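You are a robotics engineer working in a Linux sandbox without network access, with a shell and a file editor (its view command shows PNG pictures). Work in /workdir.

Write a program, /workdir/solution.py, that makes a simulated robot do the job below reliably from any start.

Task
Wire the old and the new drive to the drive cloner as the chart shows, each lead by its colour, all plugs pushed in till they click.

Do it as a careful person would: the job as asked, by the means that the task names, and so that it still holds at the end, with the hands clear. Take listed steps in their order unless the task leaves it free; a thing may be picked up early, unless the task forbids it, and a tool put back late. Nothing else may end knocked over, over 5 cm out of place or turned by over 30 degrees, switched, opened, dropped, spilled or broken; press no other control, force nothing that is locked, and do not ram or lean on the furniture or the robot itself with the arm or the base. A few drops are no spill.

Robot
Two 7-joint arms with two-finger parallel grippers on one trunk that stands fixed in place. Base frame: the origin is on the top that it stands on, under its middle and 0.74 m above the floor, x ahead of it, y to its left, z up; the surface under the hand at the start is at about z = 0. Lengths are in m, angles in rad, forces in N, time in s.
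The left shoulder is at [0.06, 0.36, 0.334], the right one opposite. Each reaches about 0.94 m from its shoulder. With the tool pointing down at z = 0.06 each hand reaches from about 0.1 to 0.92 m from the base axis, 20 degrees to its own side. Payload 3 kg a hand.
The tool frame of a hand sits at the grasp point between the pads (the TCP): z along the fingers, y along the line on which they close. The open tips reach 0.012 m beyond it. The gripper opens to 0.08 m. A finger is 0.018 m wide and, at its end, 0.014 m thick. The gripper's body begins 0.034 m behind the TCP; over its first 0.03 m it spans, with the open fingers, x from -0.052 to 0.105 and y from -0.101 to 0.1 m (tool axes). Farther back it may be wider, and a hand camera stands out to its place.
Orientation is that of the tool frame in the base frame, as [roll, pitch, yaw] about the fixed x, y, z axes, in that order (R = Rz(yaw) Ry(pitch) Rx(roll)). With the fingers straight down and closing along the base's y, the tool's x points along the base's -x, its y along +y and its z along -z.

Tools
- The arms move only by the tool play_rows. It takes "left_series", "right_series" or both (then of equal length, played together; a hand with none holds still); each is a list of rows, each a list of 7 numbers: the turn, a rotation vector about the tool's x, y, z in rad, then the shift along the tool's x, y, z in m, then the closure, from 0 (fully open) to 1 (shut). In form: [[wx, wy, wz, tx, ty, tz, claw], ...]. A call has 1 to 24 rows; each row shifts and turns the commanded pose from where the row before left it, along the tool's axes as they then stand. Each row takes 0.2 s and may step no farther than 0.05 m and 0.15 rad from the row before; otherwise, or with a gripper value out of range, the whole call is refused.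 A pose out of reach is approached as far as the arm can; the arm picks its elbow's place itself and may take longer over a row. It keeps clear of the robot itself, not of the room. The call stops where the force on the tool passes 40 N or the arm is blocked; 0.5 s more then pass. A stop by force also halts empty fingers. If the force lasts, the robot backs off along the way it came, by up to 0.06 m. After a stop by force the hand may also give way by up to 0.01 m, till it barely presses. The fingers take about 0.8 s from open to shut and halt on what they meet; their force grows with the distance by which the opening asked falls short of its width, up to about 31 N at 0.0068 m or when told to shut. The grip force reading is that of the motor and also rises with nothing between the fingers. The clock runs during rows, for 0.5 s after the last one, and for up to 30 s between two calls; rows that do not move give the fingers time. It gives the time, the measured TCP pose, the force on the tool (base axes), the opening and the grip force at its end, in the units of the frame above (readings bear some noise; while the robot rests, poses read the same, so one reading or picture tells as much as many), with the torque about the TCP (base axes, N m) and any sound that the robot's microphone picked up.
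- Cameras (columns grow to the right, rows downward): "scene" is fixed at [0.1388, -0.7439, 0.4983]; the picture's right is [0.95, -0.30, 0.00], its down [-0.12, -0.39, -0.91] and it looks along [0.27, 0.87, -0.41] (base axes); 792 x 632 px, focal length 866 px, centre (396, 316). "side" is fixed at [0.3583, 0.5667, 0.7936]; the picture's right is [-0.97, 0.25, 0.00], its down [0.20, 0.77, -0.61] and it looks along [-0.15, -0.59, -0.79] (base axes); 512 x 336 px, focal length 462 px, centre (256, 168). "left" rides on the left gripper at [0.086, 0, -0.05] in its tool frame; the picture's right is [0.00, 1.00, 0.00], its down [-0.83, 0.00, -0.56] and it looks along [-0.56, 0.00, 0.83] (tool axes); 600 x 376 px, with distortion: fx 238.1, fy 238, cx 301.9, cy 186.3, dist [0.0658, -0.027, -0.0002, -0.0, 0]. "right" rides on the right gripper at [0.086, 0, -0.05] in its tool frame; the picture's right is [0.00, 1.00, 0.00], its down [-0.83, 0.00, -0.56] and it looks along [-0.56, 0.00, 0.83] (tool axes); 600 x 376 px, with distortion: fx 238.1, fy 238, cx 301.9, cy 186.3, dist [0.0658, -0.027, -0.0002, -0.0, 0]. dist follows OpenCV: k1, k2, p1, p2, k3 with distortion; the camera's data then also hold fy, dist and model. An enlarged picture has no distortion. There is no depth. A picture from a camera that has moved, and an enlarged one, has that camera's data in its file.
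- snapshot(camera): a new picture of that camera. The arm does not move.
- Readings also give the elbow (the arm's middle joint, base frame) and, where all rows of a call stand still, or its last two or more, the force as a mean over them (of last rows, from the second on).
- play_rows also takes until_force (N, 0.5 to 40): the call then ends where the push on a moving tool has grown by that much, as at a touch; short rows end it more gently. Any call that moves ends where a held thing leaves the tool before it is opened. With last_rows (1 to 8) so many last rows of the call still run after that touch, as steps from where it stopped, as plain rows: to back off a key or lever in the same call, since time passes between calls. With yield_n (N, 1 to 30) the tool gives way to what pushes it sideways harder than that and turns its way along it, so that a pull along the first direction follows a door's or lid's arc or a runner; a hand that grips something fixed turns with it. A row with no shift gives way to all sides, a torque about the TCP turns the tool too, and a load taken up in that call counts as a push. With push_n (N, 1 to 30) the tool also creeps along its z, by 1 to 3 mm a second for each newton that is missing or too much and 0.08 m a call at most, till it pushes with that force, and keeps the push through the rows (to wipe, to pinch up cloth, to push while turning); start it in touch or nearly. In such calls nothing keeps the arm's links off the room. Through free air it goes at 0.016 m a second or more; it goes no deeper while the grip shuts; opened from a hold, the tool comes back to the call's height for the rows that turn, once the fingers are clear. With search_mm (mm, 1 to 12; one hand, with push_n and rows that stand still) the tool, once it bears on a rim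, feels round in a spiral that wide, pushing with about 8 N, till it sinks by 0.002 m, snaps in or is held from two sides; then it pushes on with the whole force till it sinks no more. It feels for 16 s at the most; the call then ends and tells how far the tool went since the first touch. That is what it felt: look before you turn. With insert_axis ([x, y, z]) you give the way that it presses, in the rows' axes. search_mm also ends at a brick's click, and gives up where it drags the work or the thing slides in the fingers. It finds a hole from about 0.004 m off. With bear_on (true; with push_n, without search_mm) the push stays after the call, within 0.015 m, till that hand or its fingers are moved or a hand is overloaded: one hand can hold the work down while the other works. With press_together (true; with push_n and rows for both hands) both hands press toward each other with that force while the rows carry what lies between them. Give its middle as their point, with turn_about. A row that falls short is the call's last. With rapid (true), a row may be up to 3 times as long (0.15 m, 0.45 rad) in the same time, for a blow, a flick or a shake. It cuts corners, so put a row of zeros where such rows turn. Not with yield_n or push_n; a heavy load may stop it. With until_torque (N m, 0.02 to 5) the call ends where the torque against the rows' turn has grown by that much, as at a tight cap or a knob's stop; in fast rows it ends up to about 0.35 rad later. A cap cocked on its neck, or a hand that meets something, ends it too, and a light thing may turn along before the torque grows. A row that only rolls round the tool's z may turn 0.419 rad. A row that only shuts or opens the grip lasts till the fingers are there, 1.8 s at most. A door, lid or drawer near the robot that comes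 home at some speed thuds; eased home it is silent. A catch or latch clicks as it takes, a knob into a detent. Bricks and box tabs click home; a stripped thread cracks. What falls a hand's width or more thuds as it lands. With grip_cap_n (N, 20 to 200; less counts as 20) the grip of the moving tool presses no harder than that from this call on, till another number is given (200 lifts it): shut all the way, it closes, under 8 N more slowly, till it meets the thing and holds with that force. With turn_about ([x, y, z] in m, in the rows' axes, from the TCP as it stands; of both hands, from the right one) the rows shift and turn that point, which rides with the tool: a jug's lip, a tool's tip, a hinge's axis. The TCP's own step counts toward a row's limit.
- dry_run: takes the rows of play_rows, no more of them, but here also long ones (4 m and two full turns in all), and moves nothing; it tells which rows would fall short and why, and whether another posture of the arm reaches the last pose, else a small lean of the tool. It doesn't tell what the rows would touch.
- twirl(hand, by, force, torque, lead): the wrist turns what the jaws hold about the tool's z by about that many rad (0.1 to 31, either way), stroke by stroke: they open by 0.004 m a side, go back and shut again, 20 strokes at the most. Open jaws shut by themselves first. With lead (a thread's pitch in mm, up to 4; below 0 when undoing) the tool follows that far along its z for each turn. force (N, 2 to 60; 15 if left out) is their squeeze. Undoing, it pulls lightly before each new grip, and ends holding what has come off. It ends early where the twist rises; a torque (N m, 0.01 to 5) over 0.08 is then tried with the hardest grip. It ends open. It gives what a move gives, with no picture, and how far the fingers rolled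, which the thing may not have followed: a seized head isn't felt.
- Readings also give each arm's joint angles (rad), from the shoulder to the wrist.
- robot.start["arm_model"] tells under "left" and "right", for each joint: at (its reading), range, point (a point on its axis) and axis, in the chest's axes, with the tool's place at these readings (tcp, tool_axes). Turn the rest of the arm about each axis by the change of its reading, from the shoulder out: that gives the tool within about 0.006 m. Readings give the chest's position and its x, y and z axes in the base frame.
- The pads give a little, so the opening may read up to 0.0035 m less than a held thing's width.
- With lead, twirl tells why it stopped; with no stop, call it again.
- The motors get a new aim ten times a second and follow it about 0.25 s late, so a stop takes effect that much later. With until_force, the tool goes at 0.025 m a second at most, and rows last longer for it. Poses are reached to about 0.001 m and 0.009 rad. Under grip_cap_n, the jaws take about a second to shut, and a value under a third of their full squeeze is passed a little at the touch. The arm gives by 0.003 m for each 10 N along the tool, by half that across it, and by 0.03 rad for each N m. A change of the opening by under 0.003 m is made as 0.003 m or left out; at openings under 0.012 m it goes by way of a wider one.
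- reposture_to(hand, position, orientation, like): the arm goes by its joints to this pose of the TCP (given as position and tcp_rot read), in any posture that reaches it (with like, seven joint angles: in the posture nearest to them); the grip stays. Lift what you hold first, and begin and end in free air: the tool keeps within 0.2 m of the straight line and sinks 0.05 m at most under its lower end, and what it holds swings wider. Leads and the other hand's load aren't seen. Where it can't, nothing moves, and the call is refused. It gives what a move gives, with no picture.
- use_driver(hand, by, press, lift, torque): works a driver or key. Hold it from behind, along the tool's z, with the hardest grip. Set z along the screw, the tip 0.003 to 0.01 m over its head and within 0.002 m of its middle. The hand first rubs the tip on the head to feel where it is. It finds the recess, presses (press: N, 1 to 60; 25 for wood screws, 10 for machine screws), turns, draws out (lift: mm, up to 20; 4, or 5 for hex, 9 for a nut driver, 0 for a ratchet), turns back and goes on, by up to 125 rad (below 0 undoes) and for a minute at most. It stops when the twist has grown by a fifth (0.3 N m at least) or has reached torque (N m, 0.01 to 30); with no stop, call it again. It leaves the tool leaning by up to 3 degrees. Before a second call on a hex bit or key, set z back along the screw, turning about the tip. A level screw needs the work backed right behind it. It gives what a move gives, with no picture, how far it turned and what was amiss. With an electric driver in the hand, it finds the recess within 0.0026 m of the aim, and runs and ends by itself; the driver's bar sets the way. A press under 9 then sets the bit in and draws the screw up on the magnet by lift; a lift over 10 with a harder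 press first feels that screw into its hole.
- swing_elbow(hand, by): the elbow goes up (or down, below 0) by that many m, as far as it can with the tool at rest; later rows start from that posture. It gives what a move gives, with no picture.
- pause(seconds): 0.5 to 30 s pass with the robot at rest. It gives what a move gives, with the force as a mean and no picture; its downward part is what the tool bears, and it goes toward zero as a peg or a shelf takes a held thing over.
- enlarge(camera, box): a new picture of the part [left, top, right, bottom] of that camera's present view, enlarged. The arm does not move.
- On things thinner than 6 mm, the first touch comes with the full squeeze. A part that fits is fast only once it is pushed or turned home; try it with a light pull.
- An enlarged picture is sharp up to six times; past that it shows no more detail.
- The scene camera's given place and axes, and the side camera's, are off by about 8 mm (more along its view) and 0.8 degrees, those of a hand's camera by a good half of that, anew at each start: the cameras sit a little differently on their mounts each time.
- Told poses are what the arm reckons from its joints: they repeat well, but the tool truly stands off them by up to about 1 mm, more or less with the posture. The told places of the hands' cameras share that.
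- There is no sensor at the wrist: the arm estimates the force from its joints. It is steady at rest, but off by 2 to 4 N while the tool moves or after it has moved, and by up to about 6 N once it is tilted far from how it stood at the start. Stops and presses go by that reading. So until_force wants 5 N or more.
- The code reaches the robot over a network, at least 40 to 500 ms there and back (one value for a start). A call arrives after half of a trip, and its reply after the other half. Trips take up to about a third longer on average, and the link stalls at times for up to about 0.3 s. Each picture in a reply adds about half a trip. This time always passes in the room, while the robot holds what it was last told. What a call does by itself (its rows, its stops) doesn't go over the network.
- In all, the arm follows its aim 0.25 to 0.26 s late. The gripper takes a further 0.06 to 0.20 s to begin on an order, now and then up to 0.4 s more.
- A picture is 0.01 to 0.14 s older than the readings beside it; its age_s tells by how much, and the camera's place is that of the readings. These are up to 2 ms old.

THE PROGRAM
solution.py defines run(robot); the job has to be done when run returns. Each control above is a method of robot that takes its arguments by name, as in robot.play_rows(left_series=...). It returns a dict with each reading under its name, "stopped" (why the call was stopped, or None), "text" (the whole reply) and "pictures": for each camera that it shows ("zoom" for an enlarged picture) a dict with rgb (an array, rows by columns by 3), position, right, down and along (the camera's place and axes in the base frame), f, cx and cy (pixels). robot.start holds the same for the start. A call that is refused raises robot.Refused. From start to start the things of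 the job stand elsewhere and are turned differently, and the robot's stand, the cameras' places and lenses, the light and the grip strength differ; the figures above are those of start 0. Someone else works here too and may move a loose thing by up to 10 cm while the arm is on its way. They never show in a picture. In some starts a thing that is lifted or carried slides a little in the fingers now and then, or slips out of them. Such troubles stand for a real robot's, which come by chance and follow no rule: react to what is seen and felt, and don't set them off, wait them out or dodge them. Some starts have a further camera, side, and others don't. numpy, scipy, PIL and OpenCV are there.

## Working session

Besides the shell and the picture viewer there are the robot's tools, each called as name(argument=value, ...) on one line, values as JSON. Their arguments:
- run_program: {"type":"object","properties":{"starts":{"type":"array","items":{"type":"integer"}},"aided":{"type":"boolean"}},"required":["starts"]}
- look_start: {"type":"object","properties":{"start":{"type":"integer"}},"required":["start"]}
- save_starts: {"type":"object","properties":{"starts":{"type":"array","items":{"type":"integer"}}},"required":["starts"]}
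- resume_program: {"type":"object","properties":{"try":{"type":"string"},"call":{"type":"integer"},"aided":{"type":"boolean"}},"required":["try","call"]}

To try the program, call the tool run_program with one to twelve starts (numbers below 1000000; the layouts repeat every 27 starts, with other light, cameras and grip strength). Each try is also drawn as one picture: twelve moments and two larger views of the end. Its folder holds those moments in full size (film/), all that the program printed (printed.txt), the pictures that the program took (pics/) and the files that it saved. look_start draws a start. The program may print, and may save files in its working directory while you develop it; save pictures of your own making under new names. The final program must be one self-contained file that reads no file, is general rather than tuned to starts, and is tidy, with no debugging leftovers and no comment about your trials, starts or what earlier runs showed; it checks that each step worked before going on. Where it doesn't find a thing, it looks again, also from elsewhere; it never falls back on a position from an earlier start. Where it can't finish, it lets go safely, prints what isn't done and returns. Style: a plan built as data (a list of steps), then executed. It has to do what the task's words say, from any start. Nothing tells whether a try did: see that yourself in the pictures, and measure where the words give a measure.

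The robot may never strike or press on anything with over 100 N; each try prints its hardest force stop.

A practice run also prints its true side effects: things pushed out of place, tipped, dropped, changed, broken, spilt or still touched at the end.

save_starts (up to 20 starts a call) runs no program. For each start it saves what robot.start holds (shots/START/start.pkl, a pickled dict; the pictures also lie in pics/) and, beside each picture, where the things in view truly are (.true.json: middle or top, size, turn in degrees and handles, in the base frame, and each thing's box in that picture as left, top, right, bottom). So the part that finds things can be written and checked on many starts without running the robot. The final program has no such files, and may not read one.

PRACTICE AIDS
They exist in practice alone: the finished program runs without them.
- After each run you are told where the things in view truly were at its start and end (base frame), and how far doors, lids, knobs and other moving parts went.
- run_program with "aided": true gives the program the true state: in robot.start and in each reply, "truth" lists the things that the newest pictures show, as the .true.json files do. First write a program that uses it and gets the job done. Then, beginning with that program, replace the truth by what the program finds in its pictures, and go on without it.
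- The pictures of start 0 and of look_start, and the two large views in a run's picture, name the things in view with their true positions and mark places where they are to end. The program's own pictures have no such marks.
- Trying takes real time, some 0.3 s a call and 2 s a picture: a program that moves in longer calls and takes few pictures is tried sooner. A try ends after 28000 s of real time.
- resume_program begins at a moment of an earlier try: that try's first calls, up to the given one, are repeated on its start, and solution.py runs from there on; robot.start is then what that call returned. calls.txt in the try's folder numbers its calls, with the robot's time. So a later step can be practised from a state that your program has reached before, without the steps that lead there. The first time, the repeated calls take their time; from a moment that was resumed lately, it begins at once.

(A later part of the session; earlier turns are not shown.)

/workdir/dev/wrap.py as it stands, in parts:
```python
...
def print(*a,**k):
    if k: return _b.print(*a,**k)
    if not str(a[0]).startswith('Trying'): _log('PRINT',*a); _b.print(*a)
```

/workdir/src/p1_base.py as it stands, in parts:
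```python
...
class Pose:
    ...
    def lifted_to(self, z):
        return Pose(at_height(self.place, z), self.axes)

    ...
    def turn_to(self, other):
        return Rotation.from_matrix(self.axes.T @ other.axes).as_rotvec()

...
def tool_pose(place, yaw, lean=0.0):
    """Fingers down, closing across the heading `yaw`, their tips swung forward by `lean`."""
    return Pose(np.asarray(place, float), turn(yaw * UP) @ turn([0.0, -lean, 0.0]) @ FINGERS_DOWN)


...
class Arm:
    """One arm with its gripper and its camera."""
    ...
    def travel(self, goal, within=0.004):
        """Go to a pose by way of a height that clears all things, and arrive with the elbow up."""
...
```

```bash
cd /workdir && awk -F'[[ ]' '$2>=110 && $2<=160' runs/019_start5005/log.txt | grep -v '\]        option' | cut -c1-230 | head -60; echo ------; awk -F'[[ ]' '$2>=425 && $2<=470' runs/019_start6006/log.txt | grep -v '\]        option'| cut -c1-230 | head -50
```

```text
[116 t=158] survey right [107, 110, 113, 116]
[116 t=158]        red [331.7, 207.2, 5.8] yaw 11 pitch 1 roll -6 m0.99
[116 t=158]        red [313.8, 295.8, 5.2] yaw 12 pitch 0 roll -3 m0.97
[116 t=158]        yellow [321.6, 44.8, 5.1] yaw 3 pitch 0 roll 3 m0.97
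[116 t=158]        yellow [325.9, 125.0, 5.1] yaw 4 pitch -0 roll -0 m0.97
[116 t=158]        green [288.6, -42.6, 5.0] yaw 2 pitch 1 roll -0 m0.99
[116 t=158]        green [291.2, -132.6, 5.0] yaw 2 pitch 2 roll 3 m0.79
[116 t=158]        blue [356.6, -108.2, 5.0] yaw 12 pitch 1 roll 5 m0.98
[116 t=158]        blue [375.9, -196.3, 5.0] yaw 11 pitch -0 roll 4 m0.98
[116 t=158]   ways [(1, 'unease 0.000 clash 0.0', 'right'), (2, 'unease 0.000 clash 0.0', 'right')] awkward []
[116 t=158] PLUG into 1
[116 t=158] take right yellow [325.9, 125.0, 5.1] yaw 4 pitch -0 roll -0 m0.97 tool [321.9, 124.7, 13.3] yaw 4 lean 4 clash 0.0 cost 0.0 slack 0.000 strain 0.000
[119 t=165]   fit 119 yellow [324.7, 124.5, 5.6] yaw 3 pitch 1 roll -1 m1.00 moved [-1.2, -0.4, 0.5]
[123 t=172]   took w 0.0242 [320.9, 124.4, 13.0] yaw 3 lean 4 [1.009, 0.599, 0.054, 2.187, -0.258, 0.333, 1.234]
[125 t=177]   play right [12] -> row 6 (right hand): the held thing left the tool None [307.3, 128.7, 64.3] F [0.4, 0.2, 0.4] w 0.0 []
[125 t=177] SETBACK in plug_in the right arm stopped in row 6 (right hand): the held thing left the tool; the commanded pose is now the measured one
[129 t=182] == connect yellow 1 attempt 1
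[142 t=196] survey right [133, 136, 139, 142]
[142 t=196]        red [313.9, 295.8, 5.3] yaw 13 pitch -1 roll -2 m1.00
[142 t=196]        red [331.9, 207.2, 5.8] yaw 12 pitch 0 roll -4 m1.00
[142 t=196]        yellow [315.0, 125.1, 5.1] yaw 1 pitch 1 roll 1 m0.99
[142 t=196]        yellow [321.3, 44.4, 5.4] yaw 5 pitch 0 roll -4 m0.98
[142 t=196]        green [288.5, -42.8, 5.0] yaw 2 pitch 1 roll 0 m0.98
[142 t=196]        green [291.2, -132.8, 5.0] yaw 1 pitch 1 roll 3 m0.86
[142 t=196]        blue [376.1, -196.5, 5.0] yaw 13 pitch 1 roll 3 m0.99
[142 t=196]        blue [356.5, -108.4, 5.0] yaw 12 pitch 1 roll 5 m0.99
[142 t=196]   ways [(1, 'unease 0.000 clash 0.0', 'right'), (2, 'unease 0.000 clash 0.0', 'right')] awkward []
[142 t=196] PLUG into 1
[142 t=196] take right yellow [315.0, 125.1, 5.1] yaw 1 pitch 1 roll 1 m0.99 tool [311.0, 125.0, 13.3] yaw 1 lean 5 clash 0.0 cost 0.0 slack 0.000 strain 0.000
[145 t=203]   fit 145 yellow [313.5, 124.6, 5.4] yaw 1 pitch 1 roll 0 m1.00 moved [-1.4, -0.5, 0.3]
[149 t=210]   took w 0.0242 [309.6, 124.4, 13.8] yaw 1 lean 5 [1.018, 0.588, 0.058, 2.206, -0.321, 0.321, 1.349]
[153 t=220]   fit 153 yellow [382.6, 171.0, 36.6] yaw -0 pitch -2 roll -0 m0.93 moved [-0.8, -0.0, -0.1]
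[153 t=220]   hold [-2.5, -0.0, 8.7] pitch -5.8 rim [-0.0, -0.2, -0.6]
[156 t=226]   play right [30, 4] -> row 5 (right hand): SANK snap [398.5, 170.1, 44.6] F [-1.6, 0.6, 0.0] w 0.0242 [[0.0059, 0.0001, 0.0002]]
[156 t=226]   pushed True short [-0.8, -0.2, -0.0]
------
[430 t=635] survey left [421, 424, 427, 430]
[430 t=635]        red [402.4, -25.3, 38.2] yaw -0 pitch -3 roll 6 m1.00
[430 t=635]        red [402.9, 179.7, 35.1] yaw -0 pitch 0 roll -3 m0.90
[430 t=635]        yellow [402.4, 21.3, 36.5] yaw 0 pitch 3 roll 5 m0.91
[430 t=635]        yellow [402.7, 119.6, 35.9] yaw -1 pitch 0 roll 2 m0.90
[430 t=635]        green [402.5, -122.4, 37.4] yaw 0 pitch -0 roll 1 m0.97
[430 t=635]        green [272.9, -191.5, 6.3] yaw -24 pitch 1 roll 3 m0.96
[430 t=635]        blue [402.6, -279.6, 37.8] yaw -1 pitch 0 roll 0 m0.99
[430 t=635]        blue [402.8, -75.9, 37.3] yaw 2 pitch 1 roll 3 m0.97
[430 t=635]   ways [(6, 'unease 0.000 clash 0.7', 'left')] awkward []
[430 t=635] PLUG into 6
[430 t=635] take left green [272.9, -191.5, 6.3] yaw -24 pitch 1 roll 3 m0.96 tool [265.6, -188.3, 13.3] yaw -24 lean 5 clash 0.7 cost 0.9 slack 0.000 strain 0.000
[433 t=642]   fit 433 green [272.1, -191.4, 5.3] yaw -24 pitch 1 roll 0 m1.00 moved [-0.8, -0.2, -1.0]
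[437 t=649] SETBACK in take the fingers close to 0.0153 m on the green lead
[441 t=654] == connect green 2 attempt 1
[454 t=667] survey left [445, 448, 451, 454]
[454 t=667]        red [402.4, -25.4, 38.5] yaw -0 pitch -3 roll 5 m0.97
[454 t=667]        red [403.0, 179.7, 35.6] yaw 0 pitch 1 roll -2 m0.85
[454 t=667]        yellow [402.2, 21.3, 36.8] yaw -0 pitch 3 roll 4 m0.89
[454 t=667]        yellow [402.8, 119.7, 36.5] yaw 1 pitch -0 roll 8 m0.85
[454 t=667]        green [402.6, -122.2, 37.5] yaw -1 pitch 0 roll 0 m1.00
[454 t=667]        green [294.5, -216.8, 6.5] yaw -50 pitch -2 roll 5 m0.88
[454 t=667]        blue [402.8, -75.9, 37.5] yaw 2 pitch 1 roll 1 m0.92
[454 t=667]        blue [403.2, -280.5, 36.0] yaw -6 pitch 1 roll -16 m0.71
[454 t=667]   ways [(6, 'unease 0.000 clash 15.5', 'left')] awkward [1]
[454 t=667] DRAW [('green', 1)] False
[454 t=667] take left green [294.5, -216.8, 6.5] yaw -50 pitch -2 roll 5 m0.88 tool [261.6, -179.3, 12.5] yaw -48 lean -0 clash 0.0 cost 1.1 slack 0.030 strain 0.000
[457 t=675]   fit 457 green [293.6, -216.2, 5.3] yaw -49 pitch 0 roll 0 m0.98 moved [-1.0, -0.4, -1.2]
[460 t=681]   play left [7] -> row 4 (left hand): TOUCH None [260.9, -178.7, 12.2] F [2.2, 1.9, 1.6] w 0.0159 []
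[461 t=682]   took w 0.0026 [260.9, -178.8, 12.2] yaw -48 lean -0 [1.199, 0.646, 0.014, 2.077, -0.01, 0.422, 0.377]
[468 t=693]   drawn True [212.3, -168.8, 94.8] yaw 1 lean -0
```

```bash
cd /workdir/dev && cat pick.py | head -30; python pick.py 019_6006:430 019_6006:f433 019_6006:454 019_6006:f457; sed -n '430,445p' ../runs/019_start6006/calls.txt
```

```text
"""pick.py run:n ... : surveys from above, or close fit pictures (run:fN)"""
from common import *
ims=[];labs=[]
for a in sys.argv[1:]:
    run,n=a.split(':'); run=run.replace('_','_start')
    if n[0]=='f': im=cv2.imread(f'/workdir/runs/{run}/fit{int(n[1:]):04d}.jpg')[...,::-1]
    elif n[0]=='v': im=to8(getview(run,int(n[1:])))
    else:
        d=pickle.load(open(f'/workdir/runs/{run}/s{int(n):04d}.pkl','rb'))
        im=ortho([getview(run,k) for k in d['views']],S.Pose(*d['row']),x0=-0.32,res=0.0015)
    c=np.zeros((290,460,3),np.uint8); k=min(460/im.shape[1],290/im.shape[0]); im=cv2.resize(im,None,fx=k,fy=k,interpolation=cv2.INTER_AREA)[:290,:460]; c[:im.shape[0],:im.shape[1]]=im
    ims.append(c); labs.append(a)
mont(ims,'/workdir/dev/m1.png',4,None,labs)
430 634.8 s enlarge
431 640.4 s reposture_to
432 642.0 s play_rows
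433 642.1 s enlarge
434 644.0 s play_rows
435 646.0 s play_rows
436 647.5 s play_rows
437 648.8 s play_rows
438 649.9 s play_rows
439 651.0 s play_rows
440 652.2 s play_rows
441 653.7 s play_rows
442 654.9 s play_rows
443 656.3 s reposture_to
444 657.2 s play_rows
445 657.4 s enlarge
```

View /workdir/dev/m1.png

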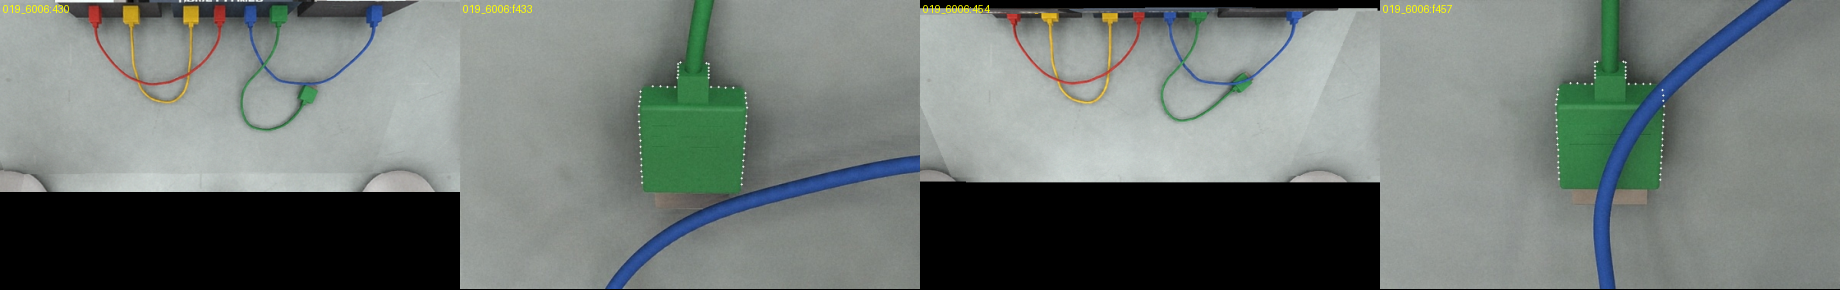

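```bash
cd /workdir && cat > solution.py <<'E'
import numpy as np, cv2
def run(robot):
    def snap(n):
        r=robot.enlarge(camera='left',box=[150,150,450,338]); cv2.imwrite(f'{n}.png',np.asarray(r['pictures']['zoom']['rgb'])[...,::-1])
        r=robot.enlarge(camera='scene',box=[380,200,700,460]); cv2.imwrite(f'{n}s.png',np.asarray(r['pictures']['zoom']['rgb'])[...,::-1])
    s=robot.start
    print(s['left_position'],s['left_width'],s['left_contact_force'])
    snap('a')
    for k,c in enumerate((0.66,0.72,1.0)):
        r=robot.play_rows(left_series=[[0,0,0,0,0,0,c]]); print(r['left_position'],r['left_width'],r['left_contact_force'],r['left_grip_force'])
        snap('b%d'%k)
E
```

```text
(no output)
```

resume_program(try="019_start6006", call=436)

```text
start 6006: the program ran to its end; ended at 653 s after 11 calls; force stops 0; side effects: green lead b is still touched; green lead is still touched; picture: runs/020_start6006/film.png
truly, at the start (base frame, m): yellow power lead middle [0.276, -0.015, 0.003]; yellow plug middle [0.348, 0.059, 0.005], turned -70.0 degrees; yellow plug middle [0.379, -0.025, 0.005], turned -70.0 degrees; red data lead middle [0.258, 0.163, 0.003]; red plug middle [0.341, 0.224, 0.005], turned -79.0 degrees; red plug middle [0.358, 0.136, 0.005], turned -79.0 degrees; blue data lead middle [0.271, -0.195, 0.003]; blue plug middle [0.366, -0.153, 0.005], turned -92.0 degrees; blue plug middle [0.362, -0.243, 0.005], turned -92.0 degrees; green power lead middle [0.21, -0.099, 0.003]; green plug middle [0.313, -0.091, 0.005], turned -111.0 degrees; green plug middle [0.279, -0.175, 0.006], turned -111.0 degrees; wiring chart middle [0.646, -0.043, 0.133], turned -89.0 degrees
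truly, at the end (base frame, m): yellow power lead middle [0.312, 0.071, 0.019]; yellow plug middle [0.402, 0.12, 0.036], turned -90.0 degrees; yellow plug middle [0.402, 0.022, 0.036], turned -90.0 degrees; red data lead middle [0.324, 0.078, 0.027]; red plug middle [0.402, 0.18, 0.036], turned -90.0 degrees; red plug middle [0.402, -0.025, 0.037], turned -90.0 degrees; blue data lead middle [0.324, -0.177, 0.023]; blue plug middle [0.402, -0.075, 0.036], turned -88.0 degrees; blue plug middle [0.402, -0.279, 0.036], turned -92.0 degrees; green power lead middle [0.273, -0.112, 0.013]; green plug middle [0.402, -0.122, 0.036], turned -91.0 degrees; green plug middle [0.287, -0.194, 0.007], turned -118.0 degrees; thumb nut middle [0.235, -0.746, 0.102], turned -90.0 degrees; thumb nut middle [0.195, -0.706, 0.102], turned -90.0 degrees; fan guard middle [0.215, -0.726, 0.091], turned -90.0 degrees; new filter middle [0.215, -0.726, 0.083], turned -90.0 degrees
[0.2653, -0.1879, 0.0129] 0.0363 [0.8, 0.7, 2.6]
[0.2653, -0.1878, 0.013] 0.0273 [3.7, -1.0, 2.6] 0.3
[0.2652, -0.1878, 0.013] 0.0229 [3.7, -1.1, 2.4] 2.3
[0.2652, -0.1878, 0.0129] 0.0156 [3.7, -1.2, 2.3] 32.7
```

```bash
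cd /workdir/runs/020_start6006 && python - <<'E'
import cv2,numpy as np
rows=[np.hstack([cv2.resize(cv2.imread(f'{n}{s}.png'),(480,320)) for n in ('a','b0','b1','b2')]) for s in ('','s')]
cv2.imwrite('/workdir/dev/m1.png',np.vstack(rows))
E
```

```text
(no output)
```

View /workdir/dev/m1.png

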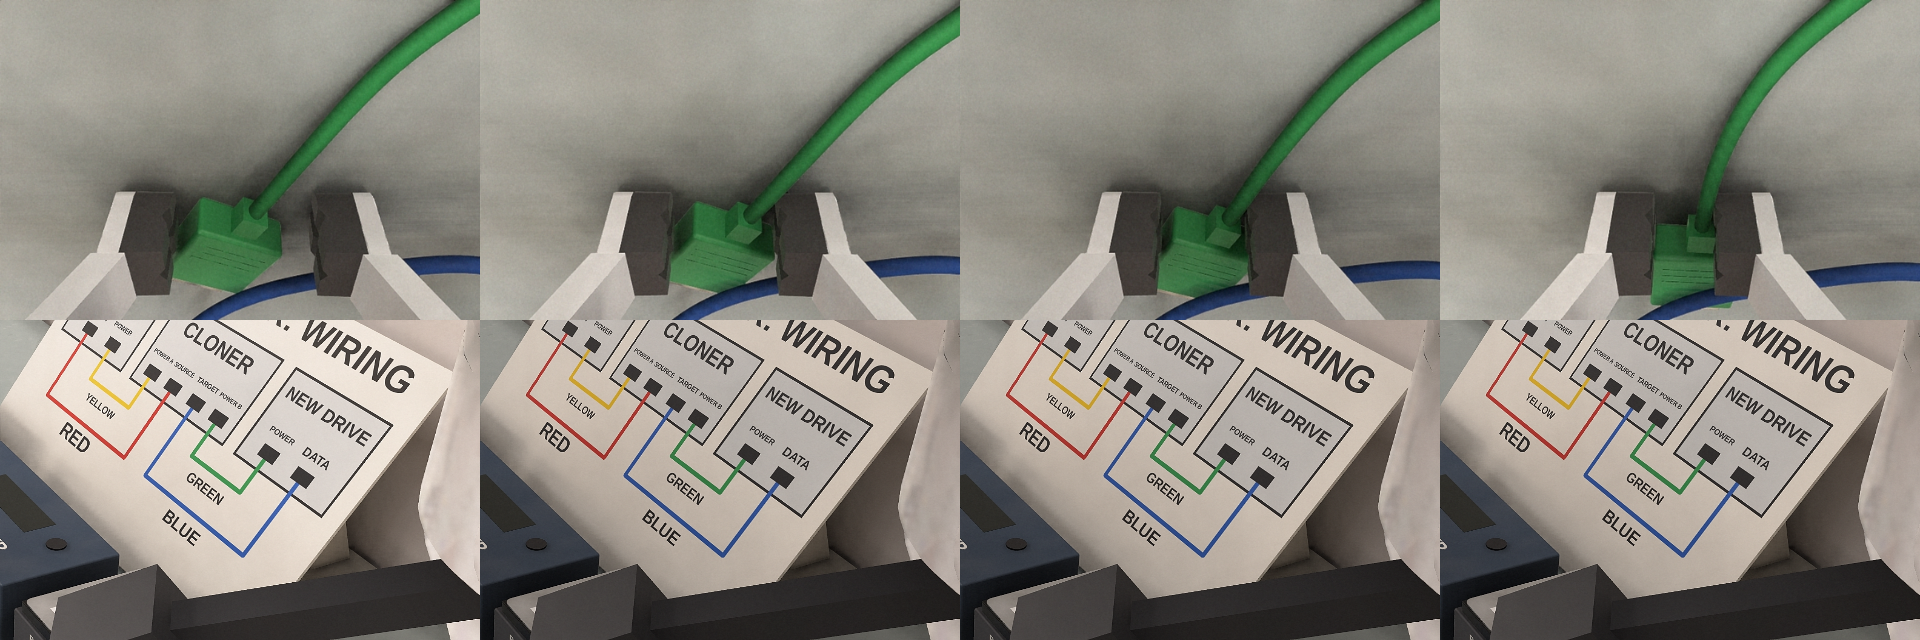

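```bash
cd /workdir && cat > solution.py <<'E'
import numpy as np, cv2
from scipy.spatial.transform import Rotation as R
def run(robot):
    s=robot.start
    print(s['right_position'],s['right_width'],s['right_contact_force'],s['right_joint angles'])
    c=1-0.036/0.08
    def go(z,n,**k):
        nonlocal s
        ax=R.from_euler('xyz',s['right_tcp_rot']).as_matrix()
        d=np.array([0,0,z-s['right_position'][2]])@ax/n
        s=robot.play_rows(right_series=[[0,0,0,*map(float,d),c]]*n,**k)
        return s
    for n in (4,4,4,5,5,5,8,8,8,8,16,16):
        go(0.0163+np.random.rand()*0.0004,3)
        r=go(0.0123,n+1,until_force=7)
        print(n,r['right_position'],r['right_contact_force'],(r['stopped'] or '')[:90])
    r=robot.enlarge(camera='right',box=[150,150,450,338]); cv2.imwrite('a.png',np.asarray(r['pictures']['zoom']['rgb'])[...,::-1])
E
```

```text
(no output)
```

resume_program(try="019_start2002", call=489)

```text
start 2002: the program ran to its end; ended at 715 s after 25 calls; force stops 0; side effects: none; picture: runs/021_start2002/film.png
truly, at the start (base frame, m): yellow power lead middle [0.254, 0.071, 0.003]; yellow plug middle [0.35, 0.109, 0.005], turned -94.0 degrees; yellow plug middle [0.344, 0.019, 0.005], turned -94.0 degrees; red data lead middle [0.251, 0.249, 0.003]; red plug middle [0.352, 0.232, 0.005], turned -126.0 degrees; red plug middle [0.3, 0.158, 0.005], turned -126.0 degrees; blue data lead middle [0.192, -0.147, 0.004]; blue plug middle [0.294, -0.148, 0.005], turned -118.0 degrees; blue plug middle [0.255, -0.229, 0.005], turned -116.0 degrees; green power lead middle [0.219, -0.103, 0.003]; green plug middle [0.27, -0.014, 0.005], turned -56.0 degrees; green plug middle [0.322, -0.088, 0.005], turned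 -57.0 degrees; wiring chart middle [0.64, 0.018, 0.133], turned -88.0 degrees
truly, at the end (base frame, m): yellow power lead middle [0.312, 0.121, 0.019]; yellow plug middle [0.402, 0.17, 0.036], turned -90.0 degrees; yellow plug middle [0.402, 0.072, 0.036], turned -90.0 degrees; red data lead middle [0.324, 0.128, 0.026]; red plug middle [0.402, 0.23, 0.036], turned -89.0 degrees; red plug middle [0.402, 0.025, 0.036], turned -90.0 degrees; blue data lead middle [0.324, -0.127, 0.024]; blue plug middle [0.402, -0.025, 0.036], turned -90.0 degrees; blue plug middle [0.402, -0.23, 0.036], turned -91.0 degrees; green power lead middle [0.273, -0.14, 0.013]; green plug middle [0.274, -0.017, 0.005], turned -29.0 degrees; green plug middle [0.403, -0.17, 0.036], turned -90.0 degrees; wiring chart middle [0.64, 0.018, 0.133], turned -88.0 degrees; small hard drive middle [0.215, 0.587, 0.04], turned -90.0 degrees; small hard drive middle [0.215, 0.553, 0.04], turned -90.0 degrees; twin drive cage middle [0.193, 0.657, 0.023], turned -90.0 degrees
[0.2724, -0.0206, 0.0168] 0.0361 [-0.5, -0.8, -0.4] [0.995, 0.386, 0.009, 2.709, -0.026, -0.037, -0.031]
4 [0.2722, -0.0208, 0.013] [-1.4, 0.1, 3.1] 
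4 [0.2723, -0.0209, 0.013] [0.0, -0.7, -0.3] 
4 [0.2724, -0.021, 0.0131] [-0.5, -1.9, 1.9] 
5 [0.272, -0.0211, 0.0129] [-0.7, -2.0, 2.2] 
5 [0.2723, -0.0207, 0.0131] [-0.6, -0.6, 2.0] 
5 [0.2724, -0.0204, 0.0131] [-0.8, 1.0, 2.7] 
8 [0.2724, -0.0205, 0.0128] [0.5, -1.2, 3.0] 
8 [0.2727, -0.0197, 0.0131] [-1.9, -0.9, 1.8] 
8 [0.2729, -0.0199, 0.013] [-1.0, 0.3, -1.3] 
8 [0.2727, -0.0198, 0.0129] [0.8, -1.3, -0.7] stopped in row 9 (right hand): the force on the tool changed by as much as was asked; the 
16 [0.2731, -0.0199, 0.0132] [0.4, -1.3, -0.3] 
16 [0.2733, -0.019, 0.0132] [-0.5, -1.7, -0.9]
```

```bash
cd /workdir && cat src/p1_base.py > solution.py && cat >> solution.py <<'E'
def run(robot):
    robot.start.setdefault('pictures',{}); robot.start['pictures'].setdefault('left',None)
    arm=Arm(robot,'left')
    arm.travel(tool_pose([0.3,-0.12,0.16],0.0))
    print(arm.readings['left_joint angles'],arm.readings['right_position'],arm.readings['right_elbow'])
    def dry(*goals):
        rows=[];here=arm.pose
        for g in goals:
            rows.append([*map(float,here.turn_to(g)),*map(float,(g.place-here.place)@here.axes),0.5]); here=g
        return robot.dry_run(left_series=rows)
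    g=tool_pose([0.229,-0.239,0.013],0.03,0.14)
    r=dry(g.lifted_to(0.16),g.lifted_to(0.095),g); print({k:v for k,v in r.items() if k!='pictures'})
    g=tool_pose([0.229,-0.239,0.013],0.03,-0.1)
    r=dry(g.lifted_to(0.16),g.lifted_to(0.095),g); print({k:v for k,v in r.items() if k!='pictures'})
    g=tool_pose([0.19,-0.239,0.013],0.03,-0.0)
    r=dry(g.lifted_to(0.16),g.lifted_to(0.095),g); print({k:v for k,v in r.items() if k!='pictures'})
E
```

```text
(no output)
```

resume_program(try="019_start1001", call=425)

```text
start 1001: the program ran to its end; ended at 712 s after 4 calls; force stops 0; side effects: none; picture: runs/022_start1001/film.png
truly, at the start (base frame, m): yellow power lead middle [0.223, 0.093, 0.003]; yellow plug middle [0.321, 0.128, 0.005], turned -96.0 degrees; yellow plug middle [0.311, 0.038, 0.005], turned -96.0 degrees; red data lead middle [0.2, 0.194, 0.003]; red plug middle [0.254, 0.281, 0.005], turned -58.0 degrees; red plug middle [0.303, 0.205, 0.005], turned -58.0 degrees; blue data lead middle [0.233, -0.256, 0.003]; blue plug middle [0.324, -0.209, 0.005], turned -89.0 degrees; blue plug middle [0.326, -0.299, 0.005], turned -89.0 degrees; green power lead middle [0.189, -0.126, 0.003]; green plug middle [0.259, -0.051, 0.005], turned -68.0 degrees; green plug middle [0.292, -0.135, 0.005], turned -68.0 degrees; wiring chart middle [0.59, 0.01, 0.133], turned -89.0 degrees
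truly, at the end (base frame, m): yellow power lead middle [0.262, 0.119, 0.019]; yellow plug middle [0.352, 0.17, 0.036], turned -88.0 degrees; yellow plug middle [0.352, 0.072, 0.036], turned -89.0 degrees; red data lead middle [0.274, 0.128, 0.027]; red plug middle [0.352, 0.23, 0.037], turned -90.0 degrees; red plug middle [0.352, 0.026, 0.036], turned -92.0 degrees; blue data lead middle [0.114, -0.205, 0.003]; blue plug middle [0.17, -0.122, 0.005], turned -69.0 degrees; blue plug middle [0.232, -0.239, 0.005], turned -90.0 degrees; green power lead middle [0.262, -0.12, 0.022]; green plug middle [0.352, -0.072, 0.036], turned -90.0 degrees; green plug middle [0.352, -0.17, 0.037], turned -91.0 degrees; wiring chart middle [0.59, 0.01, 0.133], turned -89.0 degrees; thumb nut middle [0.185, -0.696, 0.102], turned -90.0 degrees; fan guard middle [0.165, -0.676, 0.091], turned -90.0 degrees; new filter middle [0.165, -0.676, 0.083], turned -90.0 degrees
[1.185, 0.229, -0.077, 2.265, 0.026, 0.649, 1.089] [0.2997, -0.6599, 0.4204] [0.0041, -0.2809, 0.646]
{'stopped': None, 'text': 'left hand would fall short: row 1, 2, 3 (row 1: the arm would meet the other arm; short by 0.012 m and 0.017 rad; another posture of the arm reaches the last pose)', 'left hand would fall short': 'row 1, 2, 3 (row 1: the arm would meet the other arm; short by 0.012 m and 0.017 rad; another posture of the arm reaches the last pose)'}
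{'stopped': None, 'text': 'every row is in reach', 'every row is in reach': ''}
{'stopped': None, 'text': 'left hand would fall short: row 1, 2, 3 (row 1: the arm would meet the other arm; short by 0.02 m and 0.0 rad; another posture of the arm reaches the last pose)', 'left hand would fall short': 'row 1, 2, 3 (row 1: the arm would meet the other arm; short by 0.02 m and 0.0 rad; another posture of the arm reaches the last pose)'}
```

```bash
cd /workdir && awk -F'[[ ]' '$2>=535 && $2<=590' runs/019_start7007/log.txt | grep -v '\]        [rygb]'| cut -c1-230 | head -50; sed -n '541,553p' runs/019_start7007/calls.txt; awk -F'[[ ]' '$2>=95 && $2<=118' runs/019_start3003/log.txt | grep -v '\]        [rygbo]'| cut -c1-250
```

```text
[544 t=788] survey right [535, 538, 541, 544]
[544 t=788]   ways [(3, 'unease 0.000 clash 0.0', 'left')] awkward []
[546 t=794] PLUG into 3
[546 t=794] take left red [170.5, 84.3, 5.6] yaw -42 pitch 3 roll -0 m0.98 tool [167.5, 87.0, 13.3] yaw -42 lean 8 clash 0.0 cost 0.0 slack 0.000 strain 0.018
[549 t=798] SETBACK in travel the left arm does not reach [0.169 0.086 0.16 ]
[549 t=798] == connect red 2 attempt 1
[561 t=812] survey left [552, 555, 558, 561]
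[561 t=812]   ways [(3, 'unease 0.000 clash 3.0', 'left')] awkward [1]
[561 t=812] DRAW [('red', 1)] False
[561 t=812]        option red [170.2, 83.8, 5.3] slack 0.000 grip 3.0 place 0.7 [167.3, 76.4, 13.5] yaw -17 lean 6
[561 t=812]        option red [170.2, 83.8, 5.3] slack 0.010 grip 0.6 place 2.8 [148.0, 93.8, 13.5] yaw -0 lean -0
[561 t=812]        option red [170.2, 83.8, 5.3] slack 0.040 grip 1.3 place 2.6 [145.6, 139.6, 13.5] yaw 61 lean -0
[561 t=812]        option red [170.2, 83.8, 5.3] slack 0.060 grip 1.8 place 5.0 [147.9, 149.4, 13.5] yaw 57 lean -0
[561 t=812]        option red [170.2, 83.8, 5.3] slack 0.010 grip 2.0 place 2.8 [148.0, 93.8, 13.5] yaw 180 lean -0
[561 t=812]        option red [170.2, 83.8, 5.3] slack 0.010 grip 2.0 place 0.8 [147.9, 103.8, 13.5] yaw 180 lean -0
[561 t=812]        option red [170.2, 83.8, 5.3] slack 0.020 grip 2.3 place 1.2 [141.0, 111.0, 13.5] yaw 170 lean -0
[563 t=820] take right red [170.2, 83.8, 5.3] yaw -42 pitch 2 roll -2 m0.99 tool [147.9, 103.8, 12.5] yaw 137 lean -0 clash 0.0 cost 2.0 slack 0.010 strain 0.000
[566 t=826]   fit 566 red [169.4, 84.0, 4.8] yaw -42 pitch 0 roll 0 m1.00 moved [-0.8, -0.4, -0.4]
[570 t=832]   took w 0.003 [146.5, 104.1, 12.9] yaw 137 lean -0 [1.34, 0.48, 0.033, 2.436, -0.079, 0.232, -0.951]
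[578 t=844]   drawn True [147.3, 103.1, 94.0] yaw 180 lean 0
541 785.5 s enlarge
542 787.3 s reposture_to
543 788.1 s play_rows
544 788.2 s enlarge
545 791.9 s play_rows
546 794.5 s reposture_to
547 796.8 s play_rows
548 797.6 s play_rows
549 798.4 s play_rows
550 801.7 s reposture_to
551 803.1 s play_rows
552 803.3 s enlarge
553 805.4 s reposture_to
[96 t=116]   fit 96 yellow [357.8, -5.1, 6.2] yaw -17 pitch 1 roll 0 m1.00 moved [-1.2, -0.5, 0.1]
[101 t=123]   took w 0.0242 [351.9, -3.5, 13.0] yaw -17 lean 5 [0.867, 0.466, -0.019, 2.478, -0.372, 0.178, 1.515]
[105 t=130]   fit 105 yellow [383.0, 21.8, 36.5] yaw 1 pitch -0 roll 0 m0.96 moved [0.1, -0.4, -0.8]
[105 t=130]   hold [-5.7, -0.4, 8.1] pitch -3.5 rim [0.0, -0.4, -0.5]
[108 t=138]   play right [30, 4] -> row 5 (right hand): SANK None [392.5, 22.1, 47.6] F [0.8, 0.0, 0.1] w 0.0242 [[0.0038, -0.0006, 0.0036]]
[109 t=141]   play right [24] -> row 12 (right hand): TOUCH None [392.6, 22.1, 47.7] F [0.2, -0.9, -0.8] w 0.0242 []
[109 t=141]   pushed False short [-3.3, 0.0, 3.4]
[112 t=143]   fit 112 yellow [382.5, 22.5, 36.1] yaw -0 pitch -4 roll 0 m0.93 moved [0.2, 0.0, -0.9]
[112 t=143]   hold [-5.8, -0.3, 9.1] pitch -7.8 rim [-0.0, -0.3, -0.2]
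[114 t=151]   play right [30, 4] -> row 5 (right hand): SANK None [393.5, 21.4, 46.2] F [2.3, 2.4, -1.0] w 0.0242 [[0.0042, -0.0009, 0.0014]]
[115 t=154]   play right [24] -> row 13 (right hand): TOUCH snap [395.1, 21.5, 46.3] F [-1.0, 1.4, 0.9] w 0.0242 []
[115 t=154]   pushed True short [0.1, -0.6, 1.3]
```

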